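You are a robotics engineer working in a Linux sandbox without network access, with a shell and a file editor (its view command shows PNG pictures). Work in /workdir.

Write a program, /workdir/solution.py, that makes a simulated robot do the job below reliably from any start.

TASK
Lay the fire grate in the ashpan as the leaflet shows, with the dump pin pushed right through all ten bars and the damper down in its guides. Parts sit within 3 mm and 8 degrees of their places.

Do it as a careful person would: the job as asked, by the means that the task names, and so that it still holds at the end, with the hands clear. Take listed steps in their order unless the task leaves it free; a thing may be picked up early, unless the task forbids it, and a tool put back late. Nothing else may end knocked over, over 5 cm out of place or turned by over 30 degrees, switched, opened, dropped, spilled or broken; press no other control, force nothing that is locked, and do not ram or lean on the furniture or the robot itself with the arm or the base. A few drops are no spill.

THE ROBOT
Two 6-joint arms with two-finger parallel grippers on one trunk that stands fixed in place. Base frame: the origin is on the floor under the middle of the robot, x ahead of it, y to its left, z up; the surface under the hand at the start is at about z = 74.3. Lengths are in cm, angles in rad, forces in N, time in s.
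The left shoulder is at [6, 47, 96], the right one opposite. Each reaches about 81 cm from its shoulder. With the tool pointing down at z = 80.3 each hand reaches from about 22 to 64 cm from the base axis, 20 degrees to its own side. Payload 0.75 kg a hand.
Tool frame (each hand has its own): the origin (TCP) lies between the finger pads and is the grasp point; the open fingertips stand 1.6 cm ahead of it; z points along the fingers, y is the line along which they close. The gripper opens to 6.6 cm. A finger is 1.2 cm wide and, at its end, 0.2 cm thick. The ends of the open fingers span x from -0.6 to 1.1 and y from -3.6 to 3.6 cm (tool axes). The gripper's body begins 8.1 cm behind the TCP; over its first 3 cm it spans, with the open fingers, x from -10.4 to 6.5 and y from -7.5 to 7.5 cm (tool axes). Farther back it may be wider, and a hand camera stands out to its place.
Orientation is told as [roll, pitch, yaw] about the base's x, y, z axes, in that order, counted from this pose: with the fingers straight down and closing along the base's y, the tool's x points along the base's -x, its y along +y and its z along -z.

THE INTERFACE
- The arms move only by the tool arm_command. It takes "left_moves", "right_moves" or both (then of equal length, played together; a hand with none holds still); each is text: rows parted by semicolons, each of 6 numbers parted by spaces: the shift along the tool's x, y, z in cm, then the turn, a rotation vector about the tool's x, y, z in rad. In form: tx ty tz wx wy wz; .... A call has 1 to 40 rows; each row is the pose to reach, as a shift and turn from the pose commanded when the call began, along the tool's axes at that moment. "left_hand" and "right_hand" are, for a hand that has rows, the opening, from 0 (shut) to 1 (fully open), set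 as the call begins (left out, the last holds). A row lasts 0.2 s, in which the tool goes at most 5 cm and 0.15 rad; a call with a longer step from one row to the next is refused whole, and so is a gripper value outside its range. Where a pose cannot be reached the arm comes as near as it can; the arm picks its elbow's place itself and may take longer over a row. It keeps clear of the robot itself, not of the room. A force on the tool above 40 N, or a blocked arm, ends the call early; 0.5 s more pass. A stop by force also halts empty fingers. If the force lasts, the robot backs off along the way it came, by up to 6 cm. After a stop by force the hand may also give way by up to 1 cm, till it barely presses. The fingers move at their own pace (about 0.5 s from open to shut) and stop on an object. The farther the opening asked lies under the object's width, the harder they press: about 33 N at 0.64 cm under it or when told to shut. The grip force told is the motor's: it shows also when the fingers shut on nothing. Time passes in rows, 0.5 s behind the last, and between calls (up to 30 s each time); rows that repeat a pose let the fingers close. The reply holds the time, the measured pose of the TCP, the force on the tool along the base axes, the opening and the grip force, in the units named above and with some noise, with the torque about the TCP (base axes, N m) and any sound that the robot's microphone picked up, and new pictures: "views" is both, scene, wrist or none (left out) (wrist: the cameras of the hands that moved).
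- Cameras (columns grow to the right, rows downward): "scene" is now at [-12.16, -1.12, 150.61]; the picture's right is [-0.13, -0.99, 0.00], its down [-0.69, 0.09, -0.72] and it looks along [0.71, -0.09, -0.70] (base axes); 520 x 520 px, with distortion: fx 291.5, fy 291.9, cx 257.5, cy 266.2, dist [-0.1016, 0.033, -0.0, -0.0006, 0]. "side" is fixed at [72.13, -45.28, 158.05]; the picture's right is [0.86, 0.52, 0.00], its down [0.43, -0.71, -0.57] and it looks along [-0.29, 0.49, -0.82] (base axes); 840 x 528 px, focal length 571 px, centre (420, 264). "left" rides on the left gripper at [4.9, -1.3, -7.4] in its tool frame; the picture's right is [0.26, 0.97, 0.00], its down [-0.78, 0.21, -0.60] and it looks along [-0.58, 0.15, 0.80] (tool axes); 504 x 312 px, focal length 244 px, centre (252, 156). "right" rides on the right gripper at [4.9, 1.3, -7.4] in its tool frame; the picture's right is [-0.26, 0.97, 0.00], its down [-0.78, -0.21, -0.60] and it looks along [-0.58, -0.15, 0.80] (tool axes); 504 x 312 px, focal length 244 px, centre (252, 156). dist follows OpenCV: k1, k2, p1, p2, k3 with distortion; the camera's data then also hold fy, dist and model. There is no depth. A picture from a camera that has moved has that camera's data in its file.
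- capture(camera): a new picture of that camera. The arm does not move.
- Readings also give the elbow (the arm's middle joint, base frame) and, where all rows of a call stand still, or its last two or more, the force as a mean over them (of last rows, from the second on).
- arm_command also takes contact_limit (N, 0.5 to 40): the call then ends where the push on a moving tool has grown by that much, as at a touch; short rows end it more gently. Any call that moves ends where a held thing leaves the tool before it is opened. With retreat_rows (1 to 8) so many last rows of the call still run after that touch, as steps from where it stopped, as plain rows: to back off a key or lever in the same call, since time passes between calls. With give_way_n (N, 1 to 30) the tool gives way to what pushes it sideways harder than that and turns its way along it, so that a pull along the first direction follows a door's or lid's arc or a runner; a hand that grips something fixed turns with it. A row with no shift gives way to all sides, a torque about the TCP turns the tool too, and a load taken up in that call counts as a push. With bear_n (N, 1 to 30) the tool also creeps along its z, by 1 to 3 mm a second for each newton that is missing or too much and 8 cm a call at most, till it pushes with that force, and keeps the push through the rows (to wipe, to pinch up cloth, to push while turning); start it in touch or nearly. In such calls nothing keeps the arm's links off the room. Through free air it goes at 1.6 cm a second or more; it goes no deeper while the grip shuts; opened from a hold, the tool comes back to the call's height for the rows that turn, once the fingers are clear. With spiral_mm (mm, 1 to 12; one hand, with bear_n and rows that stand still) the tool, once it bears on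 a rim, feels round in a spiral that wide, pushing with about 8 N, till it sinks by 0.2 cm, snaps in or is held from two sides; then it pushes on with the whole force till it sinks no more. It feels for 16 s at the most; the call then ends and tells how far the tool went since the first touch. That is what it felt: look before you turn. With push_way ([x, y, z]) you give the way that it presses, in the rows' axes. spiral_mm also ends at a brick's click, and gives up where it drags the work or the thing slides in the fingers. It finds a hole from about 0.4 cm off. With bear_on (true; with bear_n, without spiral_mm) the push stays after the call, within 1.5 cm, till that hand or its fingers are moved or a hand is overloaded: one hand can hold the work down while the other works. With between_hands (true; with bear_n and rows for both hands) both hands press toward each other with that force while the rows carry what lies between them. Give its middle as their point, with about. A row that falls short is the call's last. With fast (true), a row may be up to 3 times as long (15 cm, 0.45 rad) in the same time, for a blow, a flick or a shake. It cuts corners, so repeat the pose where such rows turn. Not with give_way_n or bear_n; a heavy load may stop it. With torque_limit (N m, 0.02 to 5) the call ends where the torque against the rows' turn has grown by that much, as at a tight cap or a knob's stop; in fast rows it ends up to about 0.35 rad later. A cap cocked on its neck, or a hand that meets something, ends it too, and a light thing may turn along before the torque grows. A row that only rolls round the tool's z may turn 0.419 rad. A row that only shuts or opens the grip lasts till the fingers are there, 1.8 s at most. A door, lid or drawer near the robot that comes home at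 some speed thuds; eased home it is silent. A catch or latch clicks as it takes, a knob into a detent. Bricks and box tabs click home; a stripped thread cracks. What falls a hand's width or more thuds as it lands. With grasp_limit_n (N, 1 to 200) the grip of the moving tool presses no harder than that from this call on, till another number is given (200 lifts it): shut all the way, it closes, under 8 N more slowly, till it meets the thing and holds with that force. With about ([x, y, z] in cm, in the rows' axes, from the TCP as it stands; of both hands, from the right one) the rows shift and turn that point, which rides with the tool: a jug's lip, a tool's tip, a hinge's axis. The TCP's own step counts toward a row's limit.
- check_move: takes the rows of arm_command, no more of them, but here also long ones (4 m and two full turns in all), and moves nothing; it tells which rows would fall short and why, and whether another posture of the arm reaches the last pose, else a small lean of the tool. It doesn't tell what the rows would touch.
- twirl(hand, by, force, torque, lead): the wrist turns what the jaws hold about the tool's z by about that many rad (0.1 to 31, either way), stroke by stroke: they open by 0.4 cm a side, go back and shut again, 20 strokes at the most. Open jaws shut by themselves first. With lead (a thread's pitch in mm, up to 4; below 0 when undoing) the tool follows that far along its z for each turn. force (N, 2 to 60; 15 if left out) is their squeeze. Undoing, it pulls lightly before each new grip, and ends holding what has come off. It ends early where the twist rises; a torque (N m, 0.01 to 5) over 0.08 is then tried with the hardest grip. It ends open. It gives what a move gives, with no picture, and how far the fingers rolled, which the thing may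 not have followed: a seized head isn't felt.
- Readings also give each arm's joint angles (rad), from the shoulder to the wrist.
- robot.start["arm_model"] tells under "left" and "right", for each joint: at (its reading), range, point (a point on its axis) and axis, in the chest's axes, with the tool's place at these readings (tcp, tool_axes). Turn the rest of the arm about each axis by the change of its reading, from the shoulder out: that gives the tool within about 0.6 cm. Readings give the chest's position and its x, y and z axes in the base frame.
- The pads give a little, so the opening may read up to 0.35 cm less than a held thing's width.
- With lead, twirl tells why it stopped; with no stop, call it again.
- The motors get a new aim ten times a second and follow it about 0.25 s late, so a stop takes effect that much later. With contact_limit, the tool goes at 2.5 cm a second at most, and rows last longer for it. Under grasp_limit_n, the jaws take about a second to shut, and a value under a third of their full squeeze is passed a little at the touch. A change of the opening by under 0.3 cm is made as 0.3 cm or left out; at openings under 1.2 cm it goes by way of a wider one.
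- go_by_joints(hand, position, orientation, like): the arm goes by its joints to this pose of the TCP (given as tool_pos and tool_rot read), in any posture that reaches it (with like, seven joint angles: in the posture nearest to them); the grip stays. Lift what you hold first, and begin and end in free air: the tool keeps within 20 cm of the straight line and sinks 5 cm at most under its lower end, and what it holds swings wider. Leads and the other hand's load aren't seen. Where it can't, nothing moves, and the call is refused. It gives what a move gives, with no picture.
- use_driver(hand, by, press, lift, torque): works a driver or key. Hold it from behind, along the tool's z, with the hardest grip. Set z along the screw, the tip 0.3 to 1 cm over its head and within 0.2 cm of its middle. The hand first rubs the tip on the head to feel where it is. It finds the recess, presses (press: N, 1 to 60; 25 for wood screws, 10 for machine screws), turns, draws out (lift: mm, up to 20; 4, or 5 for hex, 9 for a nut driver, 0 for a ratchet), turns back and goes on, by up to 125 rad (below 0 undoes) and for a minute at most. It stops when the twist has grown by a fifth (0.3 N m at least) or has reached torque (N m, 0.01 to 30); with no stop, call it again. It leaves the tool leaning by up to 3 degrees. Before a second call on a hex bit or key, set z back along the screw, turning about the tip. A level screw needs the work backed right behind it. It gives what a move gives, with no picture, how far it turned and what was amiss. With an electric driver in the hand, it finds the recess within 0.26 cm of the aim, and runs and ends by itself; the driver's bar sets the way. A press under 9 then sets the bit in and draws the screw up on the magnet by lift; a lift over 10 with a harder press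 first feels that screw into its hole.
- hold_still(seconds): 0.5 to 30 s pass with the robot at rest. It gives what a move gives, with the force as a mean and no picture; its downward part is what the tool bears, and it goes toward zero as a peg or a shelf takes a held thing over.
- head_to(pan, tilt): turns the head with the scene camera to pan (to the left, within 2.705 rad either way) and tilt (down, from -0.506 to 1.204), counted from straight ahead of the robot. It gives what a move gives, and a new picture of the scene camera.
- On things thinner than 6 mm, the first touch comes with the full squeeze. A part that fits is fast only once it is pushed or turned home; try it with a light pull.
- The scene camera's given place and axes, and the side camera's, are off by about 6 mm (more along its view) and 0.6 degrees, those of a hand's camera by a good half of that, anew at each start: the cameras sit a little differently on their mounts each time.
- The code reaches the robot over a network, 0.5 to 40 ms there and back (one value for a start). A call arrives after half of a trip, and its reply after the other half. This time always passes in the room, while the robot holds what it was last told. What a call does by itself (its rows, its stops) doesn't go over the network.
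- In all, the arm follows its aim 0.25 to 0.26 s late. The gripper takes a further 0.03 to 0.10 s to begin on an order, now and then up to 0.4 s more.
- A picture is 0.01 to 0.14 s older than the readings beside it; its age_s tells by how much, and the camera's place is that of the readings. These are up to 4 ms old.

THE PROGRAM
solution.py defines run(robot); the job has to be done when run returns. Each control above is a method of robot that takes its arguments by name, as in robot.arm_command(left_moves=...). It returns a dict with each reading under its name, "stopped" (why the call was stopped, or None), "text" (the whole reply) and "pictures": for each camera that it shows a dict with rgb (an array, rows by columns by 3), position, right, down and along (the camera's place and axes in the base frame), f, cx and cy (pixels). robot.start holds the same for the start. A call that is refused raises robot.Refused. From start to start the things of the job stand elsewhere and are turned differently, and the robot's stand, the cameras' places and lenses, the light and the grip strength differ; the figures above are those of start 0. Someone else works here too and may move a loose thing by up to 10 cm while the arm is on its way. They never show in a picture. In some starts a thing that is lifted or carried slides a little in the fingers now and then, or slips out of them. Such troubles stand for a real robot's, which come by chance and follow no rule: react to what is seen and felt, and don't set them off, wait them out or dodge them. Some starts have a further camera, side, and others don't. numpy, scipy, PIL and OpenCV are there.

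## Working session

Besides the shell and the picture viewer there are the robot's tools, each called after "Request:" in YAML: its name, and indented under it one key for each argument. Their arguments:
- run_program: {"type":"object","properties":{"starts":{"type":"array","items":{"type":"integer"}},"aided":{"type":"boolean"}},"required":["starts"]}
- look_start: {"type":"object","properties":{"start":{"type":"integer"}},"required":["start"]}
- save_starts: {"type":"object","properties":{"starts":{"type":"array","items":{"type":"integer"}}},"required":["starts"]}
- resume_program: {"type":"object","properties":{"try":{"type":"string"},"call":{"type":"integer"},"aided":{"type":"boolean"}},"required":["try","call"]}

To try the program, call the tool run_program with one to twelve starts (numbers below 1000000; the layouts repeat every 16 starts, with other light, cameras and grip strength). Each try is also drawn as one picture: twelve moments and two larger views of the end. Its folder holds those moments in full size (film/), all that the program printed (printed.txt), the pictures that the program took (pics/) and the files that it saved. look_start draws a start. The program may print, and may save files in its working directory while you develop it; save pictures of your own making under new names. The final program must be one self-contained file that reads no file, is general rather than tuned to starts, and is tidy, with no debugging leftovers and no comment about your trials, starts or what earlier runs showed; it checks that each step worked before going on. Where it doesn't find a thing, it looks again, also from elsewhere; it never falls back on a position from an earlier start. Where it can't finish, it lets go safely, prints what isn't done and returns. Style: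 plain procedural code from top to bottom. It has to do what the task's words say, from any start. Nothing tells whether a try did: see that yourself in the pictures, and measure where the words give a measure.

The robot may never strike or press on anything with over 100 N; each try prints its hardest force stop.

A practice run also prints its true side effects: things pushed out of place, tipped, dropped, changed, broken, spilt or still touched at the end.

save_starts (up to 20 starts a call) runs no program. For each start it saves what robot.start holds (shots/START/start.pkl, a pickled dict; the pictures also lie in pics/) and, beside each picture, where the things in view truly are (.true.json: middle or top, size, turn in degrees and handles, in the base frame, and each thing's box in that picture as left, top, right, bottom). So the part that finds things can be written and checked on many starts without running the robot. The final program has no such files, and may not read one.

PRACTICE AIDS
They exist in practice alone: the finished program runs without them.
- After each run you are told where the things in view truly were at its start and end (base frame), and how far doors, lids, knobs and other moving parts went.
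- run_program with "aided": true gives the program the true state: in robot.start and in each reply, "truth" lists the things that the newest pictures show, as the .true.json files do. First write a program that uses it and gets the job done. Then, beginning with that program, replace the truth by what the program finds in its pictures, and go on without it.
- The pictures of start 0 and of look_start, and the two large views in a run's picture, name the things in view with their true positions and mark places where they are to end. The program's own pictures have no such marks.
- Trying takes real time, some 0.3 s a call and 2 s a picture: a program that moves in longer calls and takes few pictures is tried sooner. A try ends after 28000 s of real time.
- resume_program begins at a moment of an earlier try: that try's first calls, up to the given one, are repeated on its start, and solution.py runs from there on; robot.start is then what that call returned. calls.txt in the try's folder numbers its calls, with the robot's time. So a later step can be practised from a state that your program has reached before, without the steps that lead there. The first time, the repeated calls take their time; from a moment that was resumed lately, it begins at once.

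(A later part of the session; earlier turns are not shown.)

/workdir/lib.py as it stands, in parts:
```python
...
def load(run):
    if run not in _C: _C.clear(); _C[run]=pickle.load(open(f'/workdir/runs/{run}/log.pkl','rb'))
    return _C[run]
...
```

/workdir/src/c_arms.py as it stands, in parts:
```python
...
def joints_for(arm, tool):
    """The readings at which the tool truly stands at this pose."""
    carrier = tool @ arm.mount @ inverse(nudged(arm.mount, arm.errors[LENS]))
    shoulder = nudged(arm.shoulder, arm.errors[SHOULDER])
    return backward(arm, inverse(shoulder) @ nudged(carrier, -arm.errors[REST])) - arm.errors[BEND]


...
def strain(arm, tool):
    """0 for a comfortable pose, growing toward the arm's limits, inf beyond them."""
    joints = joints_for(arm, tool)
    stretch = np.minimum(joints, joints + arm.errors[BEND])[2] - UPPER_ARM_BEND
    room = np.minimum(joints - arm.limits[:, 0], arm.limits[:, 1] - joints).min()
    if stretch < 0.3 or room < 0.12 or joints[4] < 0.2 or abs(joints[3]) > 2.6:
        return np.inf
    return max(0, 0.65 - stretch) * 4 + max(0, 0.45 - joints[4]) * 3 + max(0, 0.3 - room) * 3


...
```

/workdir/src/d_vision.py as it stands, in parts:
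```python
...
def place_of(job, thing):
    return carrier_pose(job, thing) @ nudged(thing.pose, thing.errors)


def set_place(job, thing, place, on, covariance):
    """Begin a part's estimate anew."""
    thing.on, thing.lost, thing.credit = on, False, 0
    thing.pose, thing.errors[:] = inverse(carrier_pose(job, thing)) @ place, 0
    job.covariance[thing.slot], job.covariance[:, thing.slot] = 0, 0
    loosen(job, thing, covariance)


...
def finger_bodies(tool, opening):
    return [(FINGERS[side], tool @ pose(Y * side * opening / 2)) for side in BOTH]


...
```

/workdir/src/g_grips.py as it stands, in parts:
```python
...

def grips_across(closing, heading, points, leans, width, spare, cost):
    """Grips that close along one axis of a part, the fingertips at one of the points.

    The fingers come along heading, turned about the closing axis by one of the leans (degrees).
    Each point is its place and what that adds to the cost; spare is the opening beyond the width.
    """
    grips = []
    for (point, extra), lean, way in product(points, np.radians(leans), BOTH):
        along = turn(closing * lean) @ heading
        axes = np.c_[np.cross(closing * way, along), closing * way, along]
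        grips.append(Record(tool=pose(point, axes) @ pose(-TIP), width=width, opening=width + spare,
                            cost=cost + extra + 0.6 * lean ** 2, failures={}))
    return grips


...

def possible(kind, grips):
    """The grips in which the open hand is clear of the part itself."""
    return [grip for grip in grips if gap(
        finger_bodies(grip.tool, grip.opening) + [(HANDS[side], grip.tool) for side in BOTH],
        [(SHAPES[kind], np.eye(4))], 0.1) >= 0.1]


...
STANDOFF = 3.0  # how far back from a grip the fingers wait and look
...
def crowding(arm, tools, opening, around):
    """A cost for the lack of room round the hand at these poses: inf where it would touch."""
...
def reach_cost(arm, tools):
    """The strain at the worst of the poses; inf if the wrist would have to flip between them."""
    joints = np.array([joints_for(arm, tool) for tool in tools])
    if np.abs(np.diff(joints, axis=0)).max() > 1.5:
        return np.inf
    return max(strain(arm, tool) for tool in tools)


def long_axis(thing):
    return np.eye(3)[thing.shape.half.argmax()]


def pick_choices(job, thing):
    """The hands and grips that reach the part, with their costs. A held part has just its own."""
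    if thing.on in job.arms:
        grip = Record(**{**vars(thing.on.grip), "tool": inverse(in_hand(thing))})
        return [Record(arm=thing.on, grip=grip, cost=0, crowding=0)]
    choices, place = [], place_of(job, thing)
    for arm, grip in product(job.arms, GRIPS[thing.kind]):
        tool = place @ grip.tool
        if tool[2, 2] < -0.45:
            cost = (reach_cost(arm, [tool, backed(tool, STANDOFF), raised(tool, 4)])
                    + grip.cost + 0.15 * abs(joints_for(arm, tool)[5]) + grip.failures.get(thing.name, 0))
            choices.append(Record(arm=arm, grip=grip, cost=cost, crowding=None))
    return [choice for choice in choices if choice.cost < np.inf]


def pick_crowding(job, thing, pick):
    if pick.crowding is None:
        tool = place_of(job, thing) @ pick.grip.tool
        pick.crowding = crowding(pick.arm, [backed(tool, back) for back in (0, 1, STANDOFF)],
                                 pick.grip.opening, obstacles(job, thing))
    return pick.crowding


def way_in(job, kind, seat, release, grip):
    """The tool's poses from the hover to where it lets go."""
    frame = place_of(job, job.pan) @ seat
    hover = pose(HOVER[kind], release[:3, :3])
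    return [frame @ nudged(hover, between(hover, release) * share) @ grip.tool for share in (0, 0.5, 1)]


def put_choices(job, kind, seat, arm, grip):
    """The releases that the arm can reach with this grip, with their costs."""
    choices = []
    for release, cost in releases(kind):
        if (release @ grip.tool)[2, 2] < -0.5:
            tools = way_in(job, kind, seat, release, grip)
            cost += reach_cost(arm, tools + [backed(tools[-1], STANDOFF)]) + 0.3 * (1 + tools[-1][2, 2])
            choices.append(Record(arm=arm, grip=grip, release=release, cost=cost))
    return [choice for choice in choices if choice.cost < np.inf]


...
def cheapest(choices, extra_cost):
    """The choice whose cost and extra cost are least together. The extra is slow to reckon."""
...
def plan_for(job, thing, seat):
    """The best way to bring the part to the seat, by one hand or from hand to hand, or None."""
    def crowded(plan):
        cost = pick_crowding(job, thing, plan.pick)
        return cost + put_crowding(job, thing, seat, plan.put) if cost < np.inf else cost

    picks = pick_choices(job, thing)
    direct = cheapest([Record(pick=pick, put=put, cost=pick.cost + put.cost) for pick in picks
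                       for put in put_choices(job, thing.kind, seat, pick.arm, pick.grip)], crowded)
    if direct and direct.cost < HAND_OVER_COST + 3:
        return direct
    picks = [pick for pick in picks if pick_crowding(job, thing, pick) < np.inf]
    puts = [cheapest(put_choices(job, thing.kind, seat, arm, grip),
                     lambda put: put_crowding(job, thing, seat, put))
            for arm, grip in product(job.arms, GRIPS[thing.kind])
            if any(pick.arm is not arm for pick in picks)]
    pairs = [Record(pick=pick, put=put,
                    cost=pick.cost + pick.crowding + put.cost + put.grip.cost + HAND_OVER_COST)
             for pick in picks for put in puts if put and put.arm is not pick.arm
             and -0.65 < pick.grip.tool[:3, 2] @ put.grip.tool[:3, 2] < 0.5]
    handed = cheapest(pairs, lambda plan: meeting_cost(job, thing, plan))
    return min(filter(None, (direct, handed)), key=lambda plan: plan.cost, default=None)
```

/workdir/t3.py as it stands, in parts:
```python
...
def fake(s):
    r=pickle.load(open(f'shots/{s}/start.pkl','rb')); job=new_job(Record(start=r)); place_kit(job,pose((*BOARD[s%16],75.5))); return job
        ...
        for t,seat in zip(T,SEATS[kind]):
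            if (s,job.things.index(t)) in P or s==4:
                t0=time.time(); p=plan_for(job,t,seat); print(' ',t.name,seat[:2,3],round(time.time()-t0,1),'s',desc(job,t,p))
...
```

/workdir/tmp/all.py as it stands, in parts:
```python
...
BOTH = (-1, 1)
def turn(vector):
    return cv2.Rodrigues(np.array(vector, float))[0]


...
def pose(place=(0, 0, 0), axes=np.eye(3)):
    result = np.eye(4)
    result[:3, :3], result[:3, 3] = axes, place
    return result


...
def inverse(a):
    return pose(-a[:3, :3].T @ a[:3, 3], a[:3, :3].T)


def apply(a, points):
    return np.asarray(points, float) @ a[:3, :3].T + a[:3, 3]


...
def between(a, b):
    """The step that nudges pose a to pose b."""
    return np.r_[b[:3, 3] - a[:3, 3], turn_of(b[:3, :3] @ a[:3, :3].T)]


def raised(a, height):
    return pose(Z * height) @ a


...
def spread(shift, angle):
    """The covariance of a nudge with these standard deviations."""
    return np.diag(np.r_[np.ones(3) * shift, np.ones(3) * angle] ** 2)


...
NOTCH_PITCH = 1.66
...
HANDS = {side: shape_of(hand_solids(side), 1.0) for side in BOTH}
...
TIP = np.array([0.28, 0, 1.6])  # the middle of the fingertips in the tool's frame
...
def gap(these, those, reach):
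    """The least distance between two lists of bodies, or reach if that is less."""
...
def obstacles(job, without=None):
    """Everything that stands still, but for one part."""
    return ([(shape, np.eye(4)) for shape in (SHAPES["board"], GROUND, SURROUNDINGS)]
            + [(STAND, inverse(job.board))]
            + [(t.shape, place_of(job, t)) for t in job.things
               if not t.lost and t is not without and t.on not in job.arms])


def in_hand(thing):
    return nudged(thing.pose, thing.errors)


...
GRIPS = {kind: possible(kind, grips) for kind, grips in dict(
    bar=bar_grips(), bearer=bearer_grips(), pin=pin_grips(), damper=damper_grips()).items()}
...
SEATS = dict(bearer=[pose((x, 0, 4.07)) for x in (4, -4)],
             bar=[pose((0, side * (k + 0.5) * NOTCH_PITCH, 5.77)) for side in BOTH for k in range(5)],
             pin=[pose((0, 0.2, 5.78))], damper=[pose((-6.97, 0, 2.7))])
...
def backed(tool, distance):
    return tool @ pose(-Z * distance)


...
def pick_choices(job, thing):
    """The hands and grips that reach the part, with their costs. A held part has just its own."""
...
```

```bash
cd /workdir && cat > tg.py <<'E'
from t3 import *
P=pickle.load(open('tmp/found.pkl','rb'))
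def why(s,k,done=()):
    job=fake(s)
    for (s2,kk),p in P.items():
        if s2==s: set_place(job,job.things[kk],p,None,spread(.05,.005))
    for kk,seat in done: set_place(job,job.things[kk],seat,job.pan,spread(.05,.005))
    th=job.things[k]; print(s,th.name,between(np.eye(4),place_of(job,th))); print(place_of(job,th)[:3,:3])
    C=pick_choices(job,th); print(len(C)); O=obstacles(job,th); names=['board','ground','sur','stand']+[t.name for t in job.things if t is not th]
    R=[]
    for c in C:
        tool=place_of(job,th)@c.grip.tool; T=[backed(tool,b) for b in (0,1,3)]
        f=[gap([b for t in T for b in finger_bodies(t,c.grip.opening)],[o],.35) for o in O]; h=[gap([(HANDS[c.arm.side],t) for t in T],[o],1.5) for o in O]
        R.append((min(min(f),min(h)-0.36),f"{c.arm.name} cost {c.cost:.1f} w {c.grip.width:.1f} tip {apply(c.grip.tool,TIP).round(1)} z {tool[:3,2].round(2)} f {min(f):.2f} {names[np.argmin(f)]} h {min(h):.2f} {names[np.argmin(h)]}"))
    for r in sorted(R,reverse=True)[:7]: print('   ',r[1])
if __name__=='__main__':
  why(4,1,[(2,SEATS['bearer'][0])]); why(11,14); why(14,3); why(3,12); why(9,14); why(1,14)
E
python tg.py
```

```text
4 bearer 1 [ 12.5 -13.5   1.9   0.    0.    0. ]
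[[1. 0. 0.]
 [0. 1. 0.]
 [0. 0. 1.]]
0
11 damper 14 [-15.859  -7.384   0.792   0.113  -1.192   0.18 ]
[[ 0.358 -0.198 -0.913]
 [ 0.08   0.98  -0.182]
 [ 0.93  -0.008  0.366]]
63
    right cost 2.3 w 4.4 tip [-0.5  0.   0. ] z [-0.36 -0.08 -0.93] f -0.51 board h 0.14 pan 0
    right cost 2.2 w 4.4 tip [-0.5  0.   0. ] z [-0.36 -0.08 -0.93] f -0.51 board h 0.11 pan 0
    right cost 2.8 w 4.4 tip [-0.5  2.   0. ] z [-0.36 -0.08 -0.93] f -0.52 board h -0.02 pan 0
    right cost 2.6 w 4.4 tip [-0.5  2.   0. ] z [-0.36 -0.08 -0.93] f -0.52 board h -0.04 pan 0
    right cost 2.8 w 4.4 tip [-0.5 -2.   0. ] z [-0.36 -0.08 -0.93] f -0.52 board h 0.07 pan 0
    right cost 2.6 w 4.4 tip [-0.5 -2.   0. ] z [-0.36 -0.08 -0.93] f -0.52 board h 0.03 pan 0
    right cost 4.2 w 4.4 tip [-0.5  4.   0. ] z [-0.36 -0.08 -0.93] f -0.53 board h -0.04 pan 0
14 bar 3 [ -2.782 -11.202   1.206  -0.011   0.004  -3.102]
[[-0.999  0.04   0.007]
 [-0.04  -0.999 -0.002]
 [ 0.007 -0.003  1.   ]]
122
    right cost 1.5 w 0.8 tip [3.  0.  0.2] z [ 0.61  0.03 -0.79] f -0.06 pan 0 h 1.50 board
    right cost 1.8 w 0.8 tip [3.  0.  0.2] z [ 0.7   0.03 -0.71] f -0.26 damper 14 h 1.50 board
    right cost 1.6 w 0.8 tip [3.  0.  0.2] z [ 0.61  0.03 -0.79] f -0.27 pan 0 h 1.50 board
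    right cost 1.5 w 0.8 tip [3.  0.  0.2] z [ 0.49  0.02 -0.87] f -0.33 pan 0 h 1.50 board
    right cost 1.0 w 0.8 tip [2.  0.  0.2] z [ 0.7   0.03 -0.71] f -0.38 pan 0 h 1.50 board
    right cost 1.3 w 0.8 tip [2.  0.  0.2] z [ 0.78  0.03 -0.62] f -0.56 damper 14 h 1.38 damper 14
    right cost 1.2 w 0.8 tip [2.  0.  0.2] z [ 0.7   0.03 -0.71] f -0.60 pan 0 h 1.50 board
3 bar 12 [-2.652 28.313 -0.888 -1.796 -0.003 -0.007]
[[ 1.     0.005  0.003]
 [-0.002 -0.223  0.975]
 [ 0.006 -0.975 -0.223]]
32
    left cost 4.9 w 2.4 tip [4.  0.1 0. ] z [ 0.01 -0.22 -0.97] f -2.95 sur h 0.37 sur
    left cost 3.7 w 2.4 tip [2.5 0.1 0. ] z [ 0.01 -0.22 -0.97] f -2.96 sur h 0.36 sur
    left cost 4.0 w 2.4 tip [4.  0.1 0. ] z [ 0.01 -0.22 -0.97] f -2.97 sur h 0.37 sur
    left cost 3.0 w 2.4 tip [0.  0.1 0. ] z [ 0.01 -0.22 -0.97] f -2.97 sur h 0.35 sur
    left cost 2.8 w 2.4 tip [2.5 0.1 0. ] z [ 0.01 -0.22 -0.97] f -2.98 sur h 0.36 sur
    left cost 3.7 w 2.4 tip [-2.5  0.1  0. ] z [ 0.01 -0.22 -0.97] f -2.99 sur h 0.33 sur
    left cost 2.0 w 2.4 tip [0.  0.1 0. ] z [ 0.01 -0.22 -0.97] f -2.99 sur h 0.35 sur
9 damper 14 [-16.683 -11.605   0.806  -0.363  -1.138  -0.526]
[[ 0.32   0.568 -0.759]
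 [-0.21   0.823  0.528]
 [ 0.924 -0.009  0.382]]
45
    right cost 4.5 w 4.4 tip [-0.5 -4.   0. ] z [ 0.1   0.67 -0.73] f 0.18 ground h 1.03 stand
    right cost 4.3 w 4.4 tip [-0.5 -4.   0. ] z [-0.11  0.48 -0.87] f 0.12 board h 1.24 stand
    right cost 4.2 w 4.4 tip [-0.5 -4.   0. ] z [-0.11  0.48 -0.87] f 0.08 board h 1.50 board
    right cost 4.3 w 4.4 tip [-0.5 -4.   0. ] z [-0.32  0.21 -0.92] f -0.09 board h 1.50 board
    right cost 4.0 w 4.4 tip [-0.5 -4.   0. ] z [-0.32  0.21 -0.92] f -0.09 board h 1.50 board
    right cost 4.5 w 4.4 tip [-0.5 -4.   0. ] z [-0.49 -0.08 -0.87] f -0.27 board h 1.50 board
    right cost 4.0 w 4.4 tip [-0.5 -4.   0. ] z [-0.49 -0.08 -0.87] f -0.33 board h 0.21 pan 0
1 damper 14 [-16.195 -11.317   0.87   -0.574  -0.026  -3.032]
[[-0.929  0.058  0.364]
 [-0.052 -0.998  0.027]
 [ 0.365  0.006  0.931]]
124
    right cost 2.2 w 0.3 tip [0.  3.  1.3] z [-0.3   0.69 -0.66] f 0.35 board h 1.00 bar 6
    right cost 2.2 w 0.3 tip [ 0.  -3.   1.3] z [-0.3   0.69 -0.66] f 0.35 board h 0.88 bar 4
    right cost 2.1 w 0.3 tip [0.  3.  1.3] z [-0.32  0.59 -0.74] f 0.35 board h 1.50 bar 6
    right cost 2.1 w 0.3 tip [ 0.  -3.   1.3] z [-0.32  0.59 -0.74] f 0.35 board h 1.50 board
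    right cost 2.1 w 0.3 tip [ 0.  -3.   1.3] z [-0.32  0.59 -0.74] f 0.35 board h 1.30 bar 4
    right cost 2.1 w 0.3 tip [ 0.  -3.   1.3] z [-0.3   0.69 -0.66] f 0.35 board h 0.88 bar 4
    right cost 2.0 w 0.3 tip [0.  3.  1.3] z [-0.34  0.48 -0.81] f 0.35 board h 1.50 board
```

```bash
cd /workdir && cat > th.py <<'E'
from t3 import *
job=fake(4); th=job.things[1]; arm=job.arms[0]; print(arm.root)
import collections
print(collections.Counter((round(g.width,1),round(float(np.degrees(np.arccos(-g.tool[2,2]))))) for g in GRIPS['bearer']))
R=[]
for g in GRIPS['bearer']:
    t=place_of(job,th)@g.tool
    if t[2,2]<-0.45:
        w=t[:3,3]-20*t[:3,2]-arm.shoulder[:3,3]; R.append((np.linalg.norm(w),g.width,apply(g.tool,TIP),t[:3,2],joints_for(arm,t)))
for r in sorted(R,key=lambda r:r[0])[:8]: print(r)
E
python th.py
```

```text
[  6.02 -47.    96.02]
Counter({(3.8, 90): 84, (4.0, 30): 20, (4.0, 20): 20, (4.0, 10): 20, (0.6, 45): 20, (0.6, 38): 20, (0.6, 30): 20, (0.6, 20): 20, (0.6, 10): 20, (0.6, 52): 16, (0.6, 142): 12, (0.6, 160): 12, (4.0, 0): 10, (0.6, 0): 10, (0.6, 128): 10, (0.6, 180): 6})
(np.float64(62.32307838717102), 4.02, array([ 0.  , -3.32,  0.9 ]), array([ 0.5  ,  0.   , -0.866]), array([ 0.6  ,  1.36 ,  0.197, -0.313,  1.158, -2.478]))
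(np.float64(62.72834509971812), 4.02, array([ 0.  , -3.32,  0.9 ]), array([ 0.5  ,  0.   , -0.866]), array([ 0.595,  1.355,  0.197, -0.311,  1.161,  0.658]))
(np.float64(63.27495001699697), 4.02, array([ 0.  , -1.66,  0.9 ]), array([ 0.5  ,  0.   , -0.866]), array([ 0.622,  1.36 ,  0.197, -0.322,  1.165, -2.455]))
(np.float64(63.67415864343502), 4.02, array([ 0.  , -1.66,  0.9 ]), array([ 0.5  ,  0.   , -0.866]), array([ 0.617,  1.356,  0.197, -0.32 ,  1.168,  0.68 ]))
(np.float64(64.25561220355358), 4.02, array([0. , 0. , 0.9]), array([ 0.5  ,  0.   , -0.866]), array([ 0.643,  1.36 ,  0.197, -0.331,  1.171, -2.434]))
(np.float64(64.6487654866613), 4.02, array([0. , 0. , 0.9]), array([ 0.5  ,  0.   , -0.866]), array([ 0.638,  1.356,  0.197, -0.329,  1.174,  0.702]))
(np.float64(65.19231147580616), 4.02, array([ 0.  , -3.32,  0.9 ]), array([ 0.342,  0.   , -0.94 ]), array([ 0.57 ,  1.335,  0.197, -0.192,  1.316, -2.55 ]))
(np.float64(65.26180906107295), 0.6, array([ 0.  , -3.32, -0.1 ]), array([ 0.   ,  0.788, -0.616]), array([0.28 , 1.46 , 0.197, 0.905, 1.297, 1.676]))
```

```bash
cd /workdir && cat > ed.py <<'E'
def sub(p,a,b,n=1):
    p='/workdir/src/'+p; s=open(p).read(); assert s.count(a)>=1,(p,a); open(p,'w').write(s.replace(a,b) if n==0 else s.replace(a,b,n))
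def tail(p,a,b):
    p='/workdir/src/'+p; s=open(p).read(); open(p,'w').write(s[:s.index(a)]+b)
def span(p,a,z,b):
    p='/workdir/src/'+p; s=open(p).read(); i=s.index(a); j=s.index(z,i); open(p,'w').write(s[:i]+b+s[j:])
E
python - <<'E'
from ed import *
span('g_grips.py','def grips_across(','def possible(','''def grips_across(closing, heading, points, leans, width, spare, cost, short=0.0):
    """Grips that close along one axis of a part, the fingertips at one of the points.

    The fingers come along heading, turned about the closing axis by one of the leans (degrees).
    Each point is its place and what that adds to the cost. Spare is the opening beyond the width,
    and short how far from the point the tips may come to rest on what the part lies on.
    """
    grips = []
    for (point, extra), lean, way in product(points, np.radians(leans), BOTH):
        along = turn(closing * lean) @ heading
        axes = np.c_[np.cross(closing * way, along), closing * way, along]
        grips.append(Record(tool=pose(point, axes) @ pose(-TIP), width=width, opening=width + spare,
                            cost=cost + extra + 0.6 * lean ** 2, short=short, failed=[]))
    return grips


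def spots(axis, offsets, rest):
    return [(axis * offset + rest, 0.12 * offset ** 2) for offset in offsets]


LEANS = (-52, -45, -38, -30, -20, -10, 0, 10, 20, 30, 38, 45, 52)


def bar_grips():
    offsets = (-4.8, -4, -3, -2, -1, 0, 1, 2, 3, 4, 4.8)
    grips = grips_across(Y, -Z, spots(X, offsets, 0.25 * Z), LEANS, 0.8, 1.5, 0)
    grips += grips_across(Y, Z, spots(X, (-4, -2.5, 0, 2.5, 4), -0.1 * Z), LEANS[::2], 0.75, 1.5, 2)
    for side in BOTH:
        for depth, leans in ((0.4, (-10, 0, 10)), (0.2, (-38, -24, 24, 38))):
            grips += grips_across(Z, side * Y, spots(X, offsets[1::2], depth * side * Y), leans,
                                  2.4, 1.0, 2.8 - 2 * depth, 0.4)
    return grips


def bearer_grips():
    teeth = np.array([-2, -1, 0, 1, 2]) * NOTCH_PITCH
    grips = grips_across(X, -Z, spots(Y, teeth, -0.5 * Z), LEANS, 0.6, 1.6, 0)
    grips += grips_across(X, Z, spots(Y, teeth[::2], -0.6 * Z), LEANS[::2], 0.6, 1.6, 2)
    for height, leans in ((0.9, LEANS[3:-3]), (1.05, LEANS[:3] + LEANS[-3:])):
        grips += grips_across(Y, -Z, spots(Y, teeth, height * Z), leans, 2 * NOTCH_PITCH + 0.7, 0.65, 2)
    for side in BOTH:
        for depth, leans in ((0.35, (-10, 0, 10)), (0.15, (-38, -24, 24, 38))):
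            grips += grips_across(Z, side * X, spots(Y, teeth, depth * side * X), leans,
                                  3.8, 1.0, 2.8 - 2 * depth, 0.4)
    return grips


def pin_grips():
    grips = []
    for roll in np.arange(24) * np.pi / 12:
        closing, heading = turn(Y * roll) @ X, turn(Y * roll) @ -Z
        grips += grips_across(closing, heading, [(0.45 * heading - 10 * Y, 0)],
                              (10, 20, 30, 40), 1.6, 1.4, 0, 0.15)
        grips += grips_across(closing, heading, [(0.3 * heading - 3.5 * Y, 0)],
                              (-40, -20, 0, 20), 0.48, 1.5, 2, 0.15)
    return grips


def damper_grips():
    grips = grips_across(X, -Z, spots(Y, (-3, -1.8, 1.8, 3), 1.1 * Z), LEANS, 0.3, 1.7, 0.5)
    grips += grips_across(X, Z, spots(Y, (-2, 2), -1.0 * Z), LEANS[::2], 0.3, 1.7, 2)
    for roll in np.arange(24) * np.pi / 12:
        closing, heading = turn(X * roll) @ Y, turn(X * roll) @ -Z
        grips += grips_across(closing, heading, [(0.6 * Z - 1.4 * X + 0.7 * heading, 0)],
                              (0, -15, -30, -45, -58), 1.4, 1.5, 0)
        grips += grips_across(closing, X, [(0.6 * Z - 0.9 * X, 0)], (0,), 1.4, 1.5, 1)[:1]
    for side in BOTH:
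        offsets = (-4, -2, 0, 2, 4)
        grips += grips_across(Z, side * X, spots(Y, offsets, 0.55 * side * X), LEANS[::2], 4.4, 1.2, 2)
        for tilt in (-0.14, 0.14):
            closing, heading = turn(Y * tilt) @ Z, turn(Y * tilt) @ X * side
            grips += grips_across(closing, heading, spots(Y, offsets, 0.55 * heading), (-10, 0, 10),
                                  4.4, 0.9, 4.5, 0.5)
    return grips


''')
span('g_grips.py','def pick_choices(','def way_in(','''def pick_choices(job, thing):
    """The hands and grips that reach the part, with their costs. A held part has just its own."""
    if thing.on in job.arms:
        grip = Record(**{**vars(thing.on.grip), "tool": inverse(in_hand(thing))})
        return [Record(arm=thing.on, grip=grip, cost=0, crowding=0)]
    choices, place = [], place_of(job, thing)
    for arm, grip in product(job.arms, GRIPS[thing.kind]):
        tool = place @ grip.tool
        if tool[2, 2] < -0.45:
            cost = reach_cost(arm, [tool, backed(tool, STANDOFF), raised(tool, 4)]) + grip.cost
            cost += 0.15 * abs(joints_for(arm, tool)[5]) + 2 * grip.failed.count(thing.name)
            choices.append(Record(arm=arm, grip=grip, cost=cost, crowding=None))
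    return [choice for choice in choices if choice.cost < np.inf]


def pick_crowding(job, thing, pick):
    """The cost of the lack of room for a pick. Where there is little, the hand opens less."""
    if pick.crowding is None:
        grip, tool = pick.grip, place_of(job, thing) @ pick.grip.tool
        tools = [backed(tool, back) for back in (grip.short, 1, 2, STANDOFF)]
        pick.crowding, pick.opening = min(
            (crowding(pick.arm, tools, opening, obstacles(job, thing)) + extra, opening)
            for opening, extra in ((grip.opening, 0), (min(grip.opening, grip.width + 0.8), 1)))
    return pick.crowding


''')
sub('g_grips.py','''def long_axis(thing):
    return np.eye(3)[thing.shape.half.argmax()]


''','')
sub('g_grips.py','< 0.5]\n    handed','< 0.55]\n    handed')
E
sed -i 's/or s==4:/or (s==4 and kind=="bearer") or s>15:/' t3.py; python t3.py 4 11 14 9 2 29
```

```text
start 4 (56, 5)
  bearer 2 [4. 0.] 0.3 s left cost 3.50 (crowd 0.00) w 4.02 tip [0.  1.7 1. ] z [ 0.62  0.   -0.79] rel 0.15 [0. 0. 0.]
  bearer 1 [-4.  0.] 0.2 s NONE
start 11 (51, -5)
  damper 14 [-6.97  0.  ] 2.3 s right cost 13.12 (crowd 2.26) w 4.40 tip [-0.5  0.  -0.1] z [-0.23 -0.05 -0.97] rel 0.10 [0. 0. 0.]
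      -> left w 1.40 tip [-1.4  0.  -0.1] z [ 0.5   0.   -0.87] meet [-4.   3.5 12.9] [ 0.14  0.83 -0.54] [ 0.14 -0.83 -0.54]
start 14 (46, 0)
  bar 3 [ 0.   -0.83] 2.9 s right cost 3.29 (crowd 0.00) w 0.80 tip [4.8 0.  0.2] z [ 0.34  0.02 -0.94] rel 0.25 [0.   0.   3.14]
start 9 (46, 0)
  damper 14 [-6.97  0.  ] 2.1 s right cost 10.44 (crowd 1.38) w 4.40 tip [-0.6 -4.   0. ] z [-0.11  0.48 -0.87] rel 0.10 [0. 0. 0.]
      -> left w 1.40 tip [-1.4 -0.4 -0. ] z [ 0.26 -0.48 -0.84] meet [-4.  -0.  12.9] [ 0.13  0.84 -0.53] [ 0.13 -0.84 -0.53]
start 2 (46, -5)
  damper 14 [-6.97  0.  ] 2.0 s right cost 8.92 (crowd 0.00) w 4.40 tip [-0.6  0.   0. ] z [ 0.07  0.34 -0.94] rel 0.10 [0. 0. 0.]
      -> left w 1.40 tip [-1.4  0.  -0.1] z [ 0.71  0.   -0.71] meet [-4.   3.5 15.3] [-0.08  0.85 -0.53] [-0.08 -0.85 -0.53]
start 29 (46, 0)
  bearer 1 [4. 0.] 0.7 s right cost 2.50 (crowd 0.00) w 0.60 tip [ 0.   0.  -0.5] z [ 0.02  0.5  -0.87] rel 0.15 [0.   0.   3.14]
  bearer 2 [-4.  0.] 0.7 s left cost 2.00 (crowd 0.00) w 0.60 tip [ 0.   1.7 -0.5] z [ 0.   -0.34 -0.94] rel 0.15 [0. 0. 0.]
  bar 3 [ 0.   -0.83] 2.4 s right cost 1.51 (crowd 1.00) w 0.80 tip [0.  0.  0.2] z [ 0.34  0.   -0.94] rel 0.25 [0. 0. 0.]
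  bar 4 [ 0.   -2.49] 3.1 s right cost 1.85 (crowd 0.00) w 0.80 tip [1.  0.  0.2] z [-0.17  0.   -0.98] rel 0.55 [0.   0.   3.14]
  bar 5 [ 0.   -4.15] 3.0 s right cost 1.79 (crowd 0.00) w 0.80 tip [0.  0.  0.2] z [-0.18  0.01 -0.98] rel 0.55 [0. 0. 0.]
  bar 6 [ 0.   -5.81] 2.9 s right cost 1.68 (crowd 0.00) w 0.80 tip [1.  0.  0.2] z [ 0.  0. -1.] rel 0.55 [0.   0.   3.14]
  bar 7 [ 0.   -7.47] 3.1 s right cost 1.93 (crowd 0.00) w 0.80 tip [0.  0.  0.2] z [ 0.  0. -1.] rel 0.55 [0.   0.   3.14]
  bar 8 [0.   0.83] 3.1 s left cost 3.24 (crowd 1.00) w 0.80 tip [0.  0.  0.2] z [ 0.34  0.   -0.94] rel 0.55 [0. 0. 0.]
  bar 9 [0.   2.49] 3.1 s left cost 1.85 (crowd 0.00) w 0.80 tip [1.  0.  0.2] z [-0.17  0.   -0.98] rel 0.55 [0.   0.   3.14]
  bar 10 [0.   4.15] 3.0 s left cost 1.80 (crowd 0.00) w 0.80 tip [0.  0.  0.2] z [-0.17  0.   -0.98] rel 0.55 [0.   0.   3.14]
  bar 11 [0.   5.81] 2.8 s left cost 1.68 (crowd 0.00) w 0.80 tip [1.  0.  0.2] z [ 0.  0. -1.] rel 0.55 [0.   0.   3.14]
  bar 12 [0.   7.47] 3.0 s left cost 1.93 (crowd 0.00) w 0.80 tip [0.  0.  0.2] z [ 0.  0. -1.] rel 0.55 [0.   0.   3.14]
  pin 13 [0.  0.2] 0.8 s right cost 0.27 (crowd 0.00) w 1.60 tip [ -0.1 -10.    0.4] z [ 0.31  0.34 -0.89] rel 0.00 [-0.   -2.88 -0.  ]
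  damper 14 [-6.97  0.  ] 0.4 s right cost 0.25 (crowd 0.00) w 1.40 tip [-1.4  0.  -0.1] z [ 0.29  0.   -0.96] rel 0.10 [0. 0. 0.]
```

```bash
cd /workdir && python - <<'E'
from ed import *
sub('g_grips.py','''            cost += 0.15 * abs(joints_for(arm, tool)[5]) + 2 * grip.failed.count(thing.name)
            choices.append(Record(arm=arm, grip=grip, cost=cost, crowding=None))''','''            roll = joints_for(arm, tool)[5]
            cost += 0.15 * abs(roll) + 2 * grip.failed.count(thing.name)
            choices.append(Record(arm=arm, grip=grip, cost=cost, roll=roll, crowding=None))''')
sub('g_grips.py','return [Record(arm=thing.on, grip=grip, cost=0, crowding=0)]','return [Record(arm=thing.on, grip=grip, cost=0, roll=thing.on.joints[5], crowding=0)]')
sub('g_grips.py','choices.append(Record(arm=arm, grip=grip, release=release, cost=cost))','''choices.append(Record(arm=arm, grip=grip, release=release, cost=cost,
                                  roll=joints_for(arm, tools[-1])[5]))''')
sub('g_grips.py','''    direct = cheapest([Record(pick=pick, put=put, cost=pick.cost + put.cost) for pick in picks
                       for put in''','''    direct = cheapest([Record(pick=pick, put=put, cost=pick.cost + put.cost + 0.3 * abs(pick.roll - put.roll))
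                       for pick in picks
                       for put in''')
E
python -c "
from tg import *
why(4,1,[(2,SEATS['bearer'][0])])"; python th.py
```

```text
4 bearer 1 [ 12.5 -13.5   1.9   0.    0.    0. ]
[[1. 0. 0.]
 [0. 1. 0.]
 [0. 0. 1.]]
0
[  6.02 -47.    96.02]
Counter({(3.8, 90): 140, (0.6, 38): 20, (0.6, 30): 20, (0.6, 20): 20, (0.6, 10): 20, (4.0, 30): 20, (4.0, 20): 20, (4.0, 10): 20, (4.0, 52): 20, (4.0, 45): 20, (4.0, 38): 20, (0.6, 45): 18, (0.6, 52): 16, (0.6, 142): 12, (0.6, 160): 12, (0.6, 0): 10, (0.6, 128): 10, (4.0, 0): 10, (0.6, 180): 6})
(np.float64(57.521197919414), 4.02, array([ 0.  , -3.32,  1.05]), array([ 0.788,  0.   , -0.616]), array([ 0.66 ,  1.135,  0.837, -0.981,  0.621, -1.813]))
(np.float64(57.76040106964608), 4.02, array([ 0.  , -3.32,  1.05]), array([ 0.788,  0.   , -0.616]), array([ 0.657,  1.14 ,  0.811, -0.956,  0.63 ,  1.295]))
(np.float64(58.55118623977142), 4.02, array([ 0.  , -1.66,  1.05]), array([ 0.788,  0.   , -0.616]), array([ 0.683,  1.192,  0.718, -0.923,  0.674, -1.876]))
(np.float64(58.767799523785136), 4.02, array([ 0.  , -3.32,  1.05]), array([ 0.707,  0.   , -0.707]), array([ 0.642,  1.172,  0.69 , -0.689,  0.73 , -2.105]))
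(np.float64(58.786198479969535), 4.02, array([ 0.  , -1.66,  1.05]), array([ 0.788,  0.   , -0.616]), array([ 0.679,  1.2  ,  0.687, -0.898,  0.685,  1.232]))
(np.float64(59.06962981326409), 4.02, array([ 0.  , -3.32,  1.05]), array([ 0.707,  0.   , -0.707]), array([ 0.638,  1.186,  0.647, -0.667,  0.75 ,  1.006]))
(np.float64(59.60961172566382), 4.02, array([0.  , 0.  , 1.05]), array([ 0.788,  0.   , -0.616]), array([ 0.705,  1.27 ,  0.558, -0.857,  0.741, -1.954]))
(np.float64(59.77631187073857), 4.02, array([ 0.  , -1.66,  1.05]), array([ 0.707,  0.   , -0.707]), array([ 0.665,  1.252,  0.526, -0.647,  0.809, -2.155]))
```

```bash
cd /workdir && python - <<'E'
from ed import *
sub('c_arms.py','''    room = np.minimum(joints - arm.limits[:, 0], arm.limits[:, 1] - joints).min()
''','''    room = (np.minimum(joints - arm.limits[:, 0], arm.limits[:, 1] - joints) * (1, 4, 1, 1, 1, 1)).min()
''')
E
python -c "
from tg import *
why(4,1,[(2,SEATS['bearer'][0])])"; python t3.py 4
```

```text
4 bearer 1 [ 12.5 -13.5   1.9   0.    0.    0. ]
[[1. 0. 0.]
 [0. 1. 0.]
 [0. 0. 1.]]
4
    right cost 5.1 w 4.0 tip [ 0.  -3.3  1. ] z [ 0.71  0.   -0.71] f 0.35 board h 1.25 bearer 2
    right cost 4.9 w 4.0 tip [ 0.  -3.3  1.1] z [ 0.71  0.   -0.71] f 0.35 board h 1.11 bearer 2
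    right cost 4.2 w 4.0 tip [ 0.  -3.3  1. ] z [ 0.79  0.   -0.62] f 0.35 board h 0.40 pan 0
    right cost 4.1 w 4.0 tip [ 0.  -3.3  1. ] z [ 0.79  0.   -0.62] f 0.35 board h -0.44 bar 4
start 4 (56, 5)
  bearer 2 [4. 0.] 0.3 s left cost 3.19 (crowd 0.00) w 4.02 tip [0.  1.7 1. ] z [ 0.62  0.   -0.79] rel 0.15 [0. 0. 0.]
  bearer 1 [-4.  0.] 1.5 s right cost 7.52 (crowd 0.37) w 4.02 tip [ 0.  -3.3  1. ] z [ 0.71  0.   -0.71] rel 0.15 [0. 0. 0.]
```

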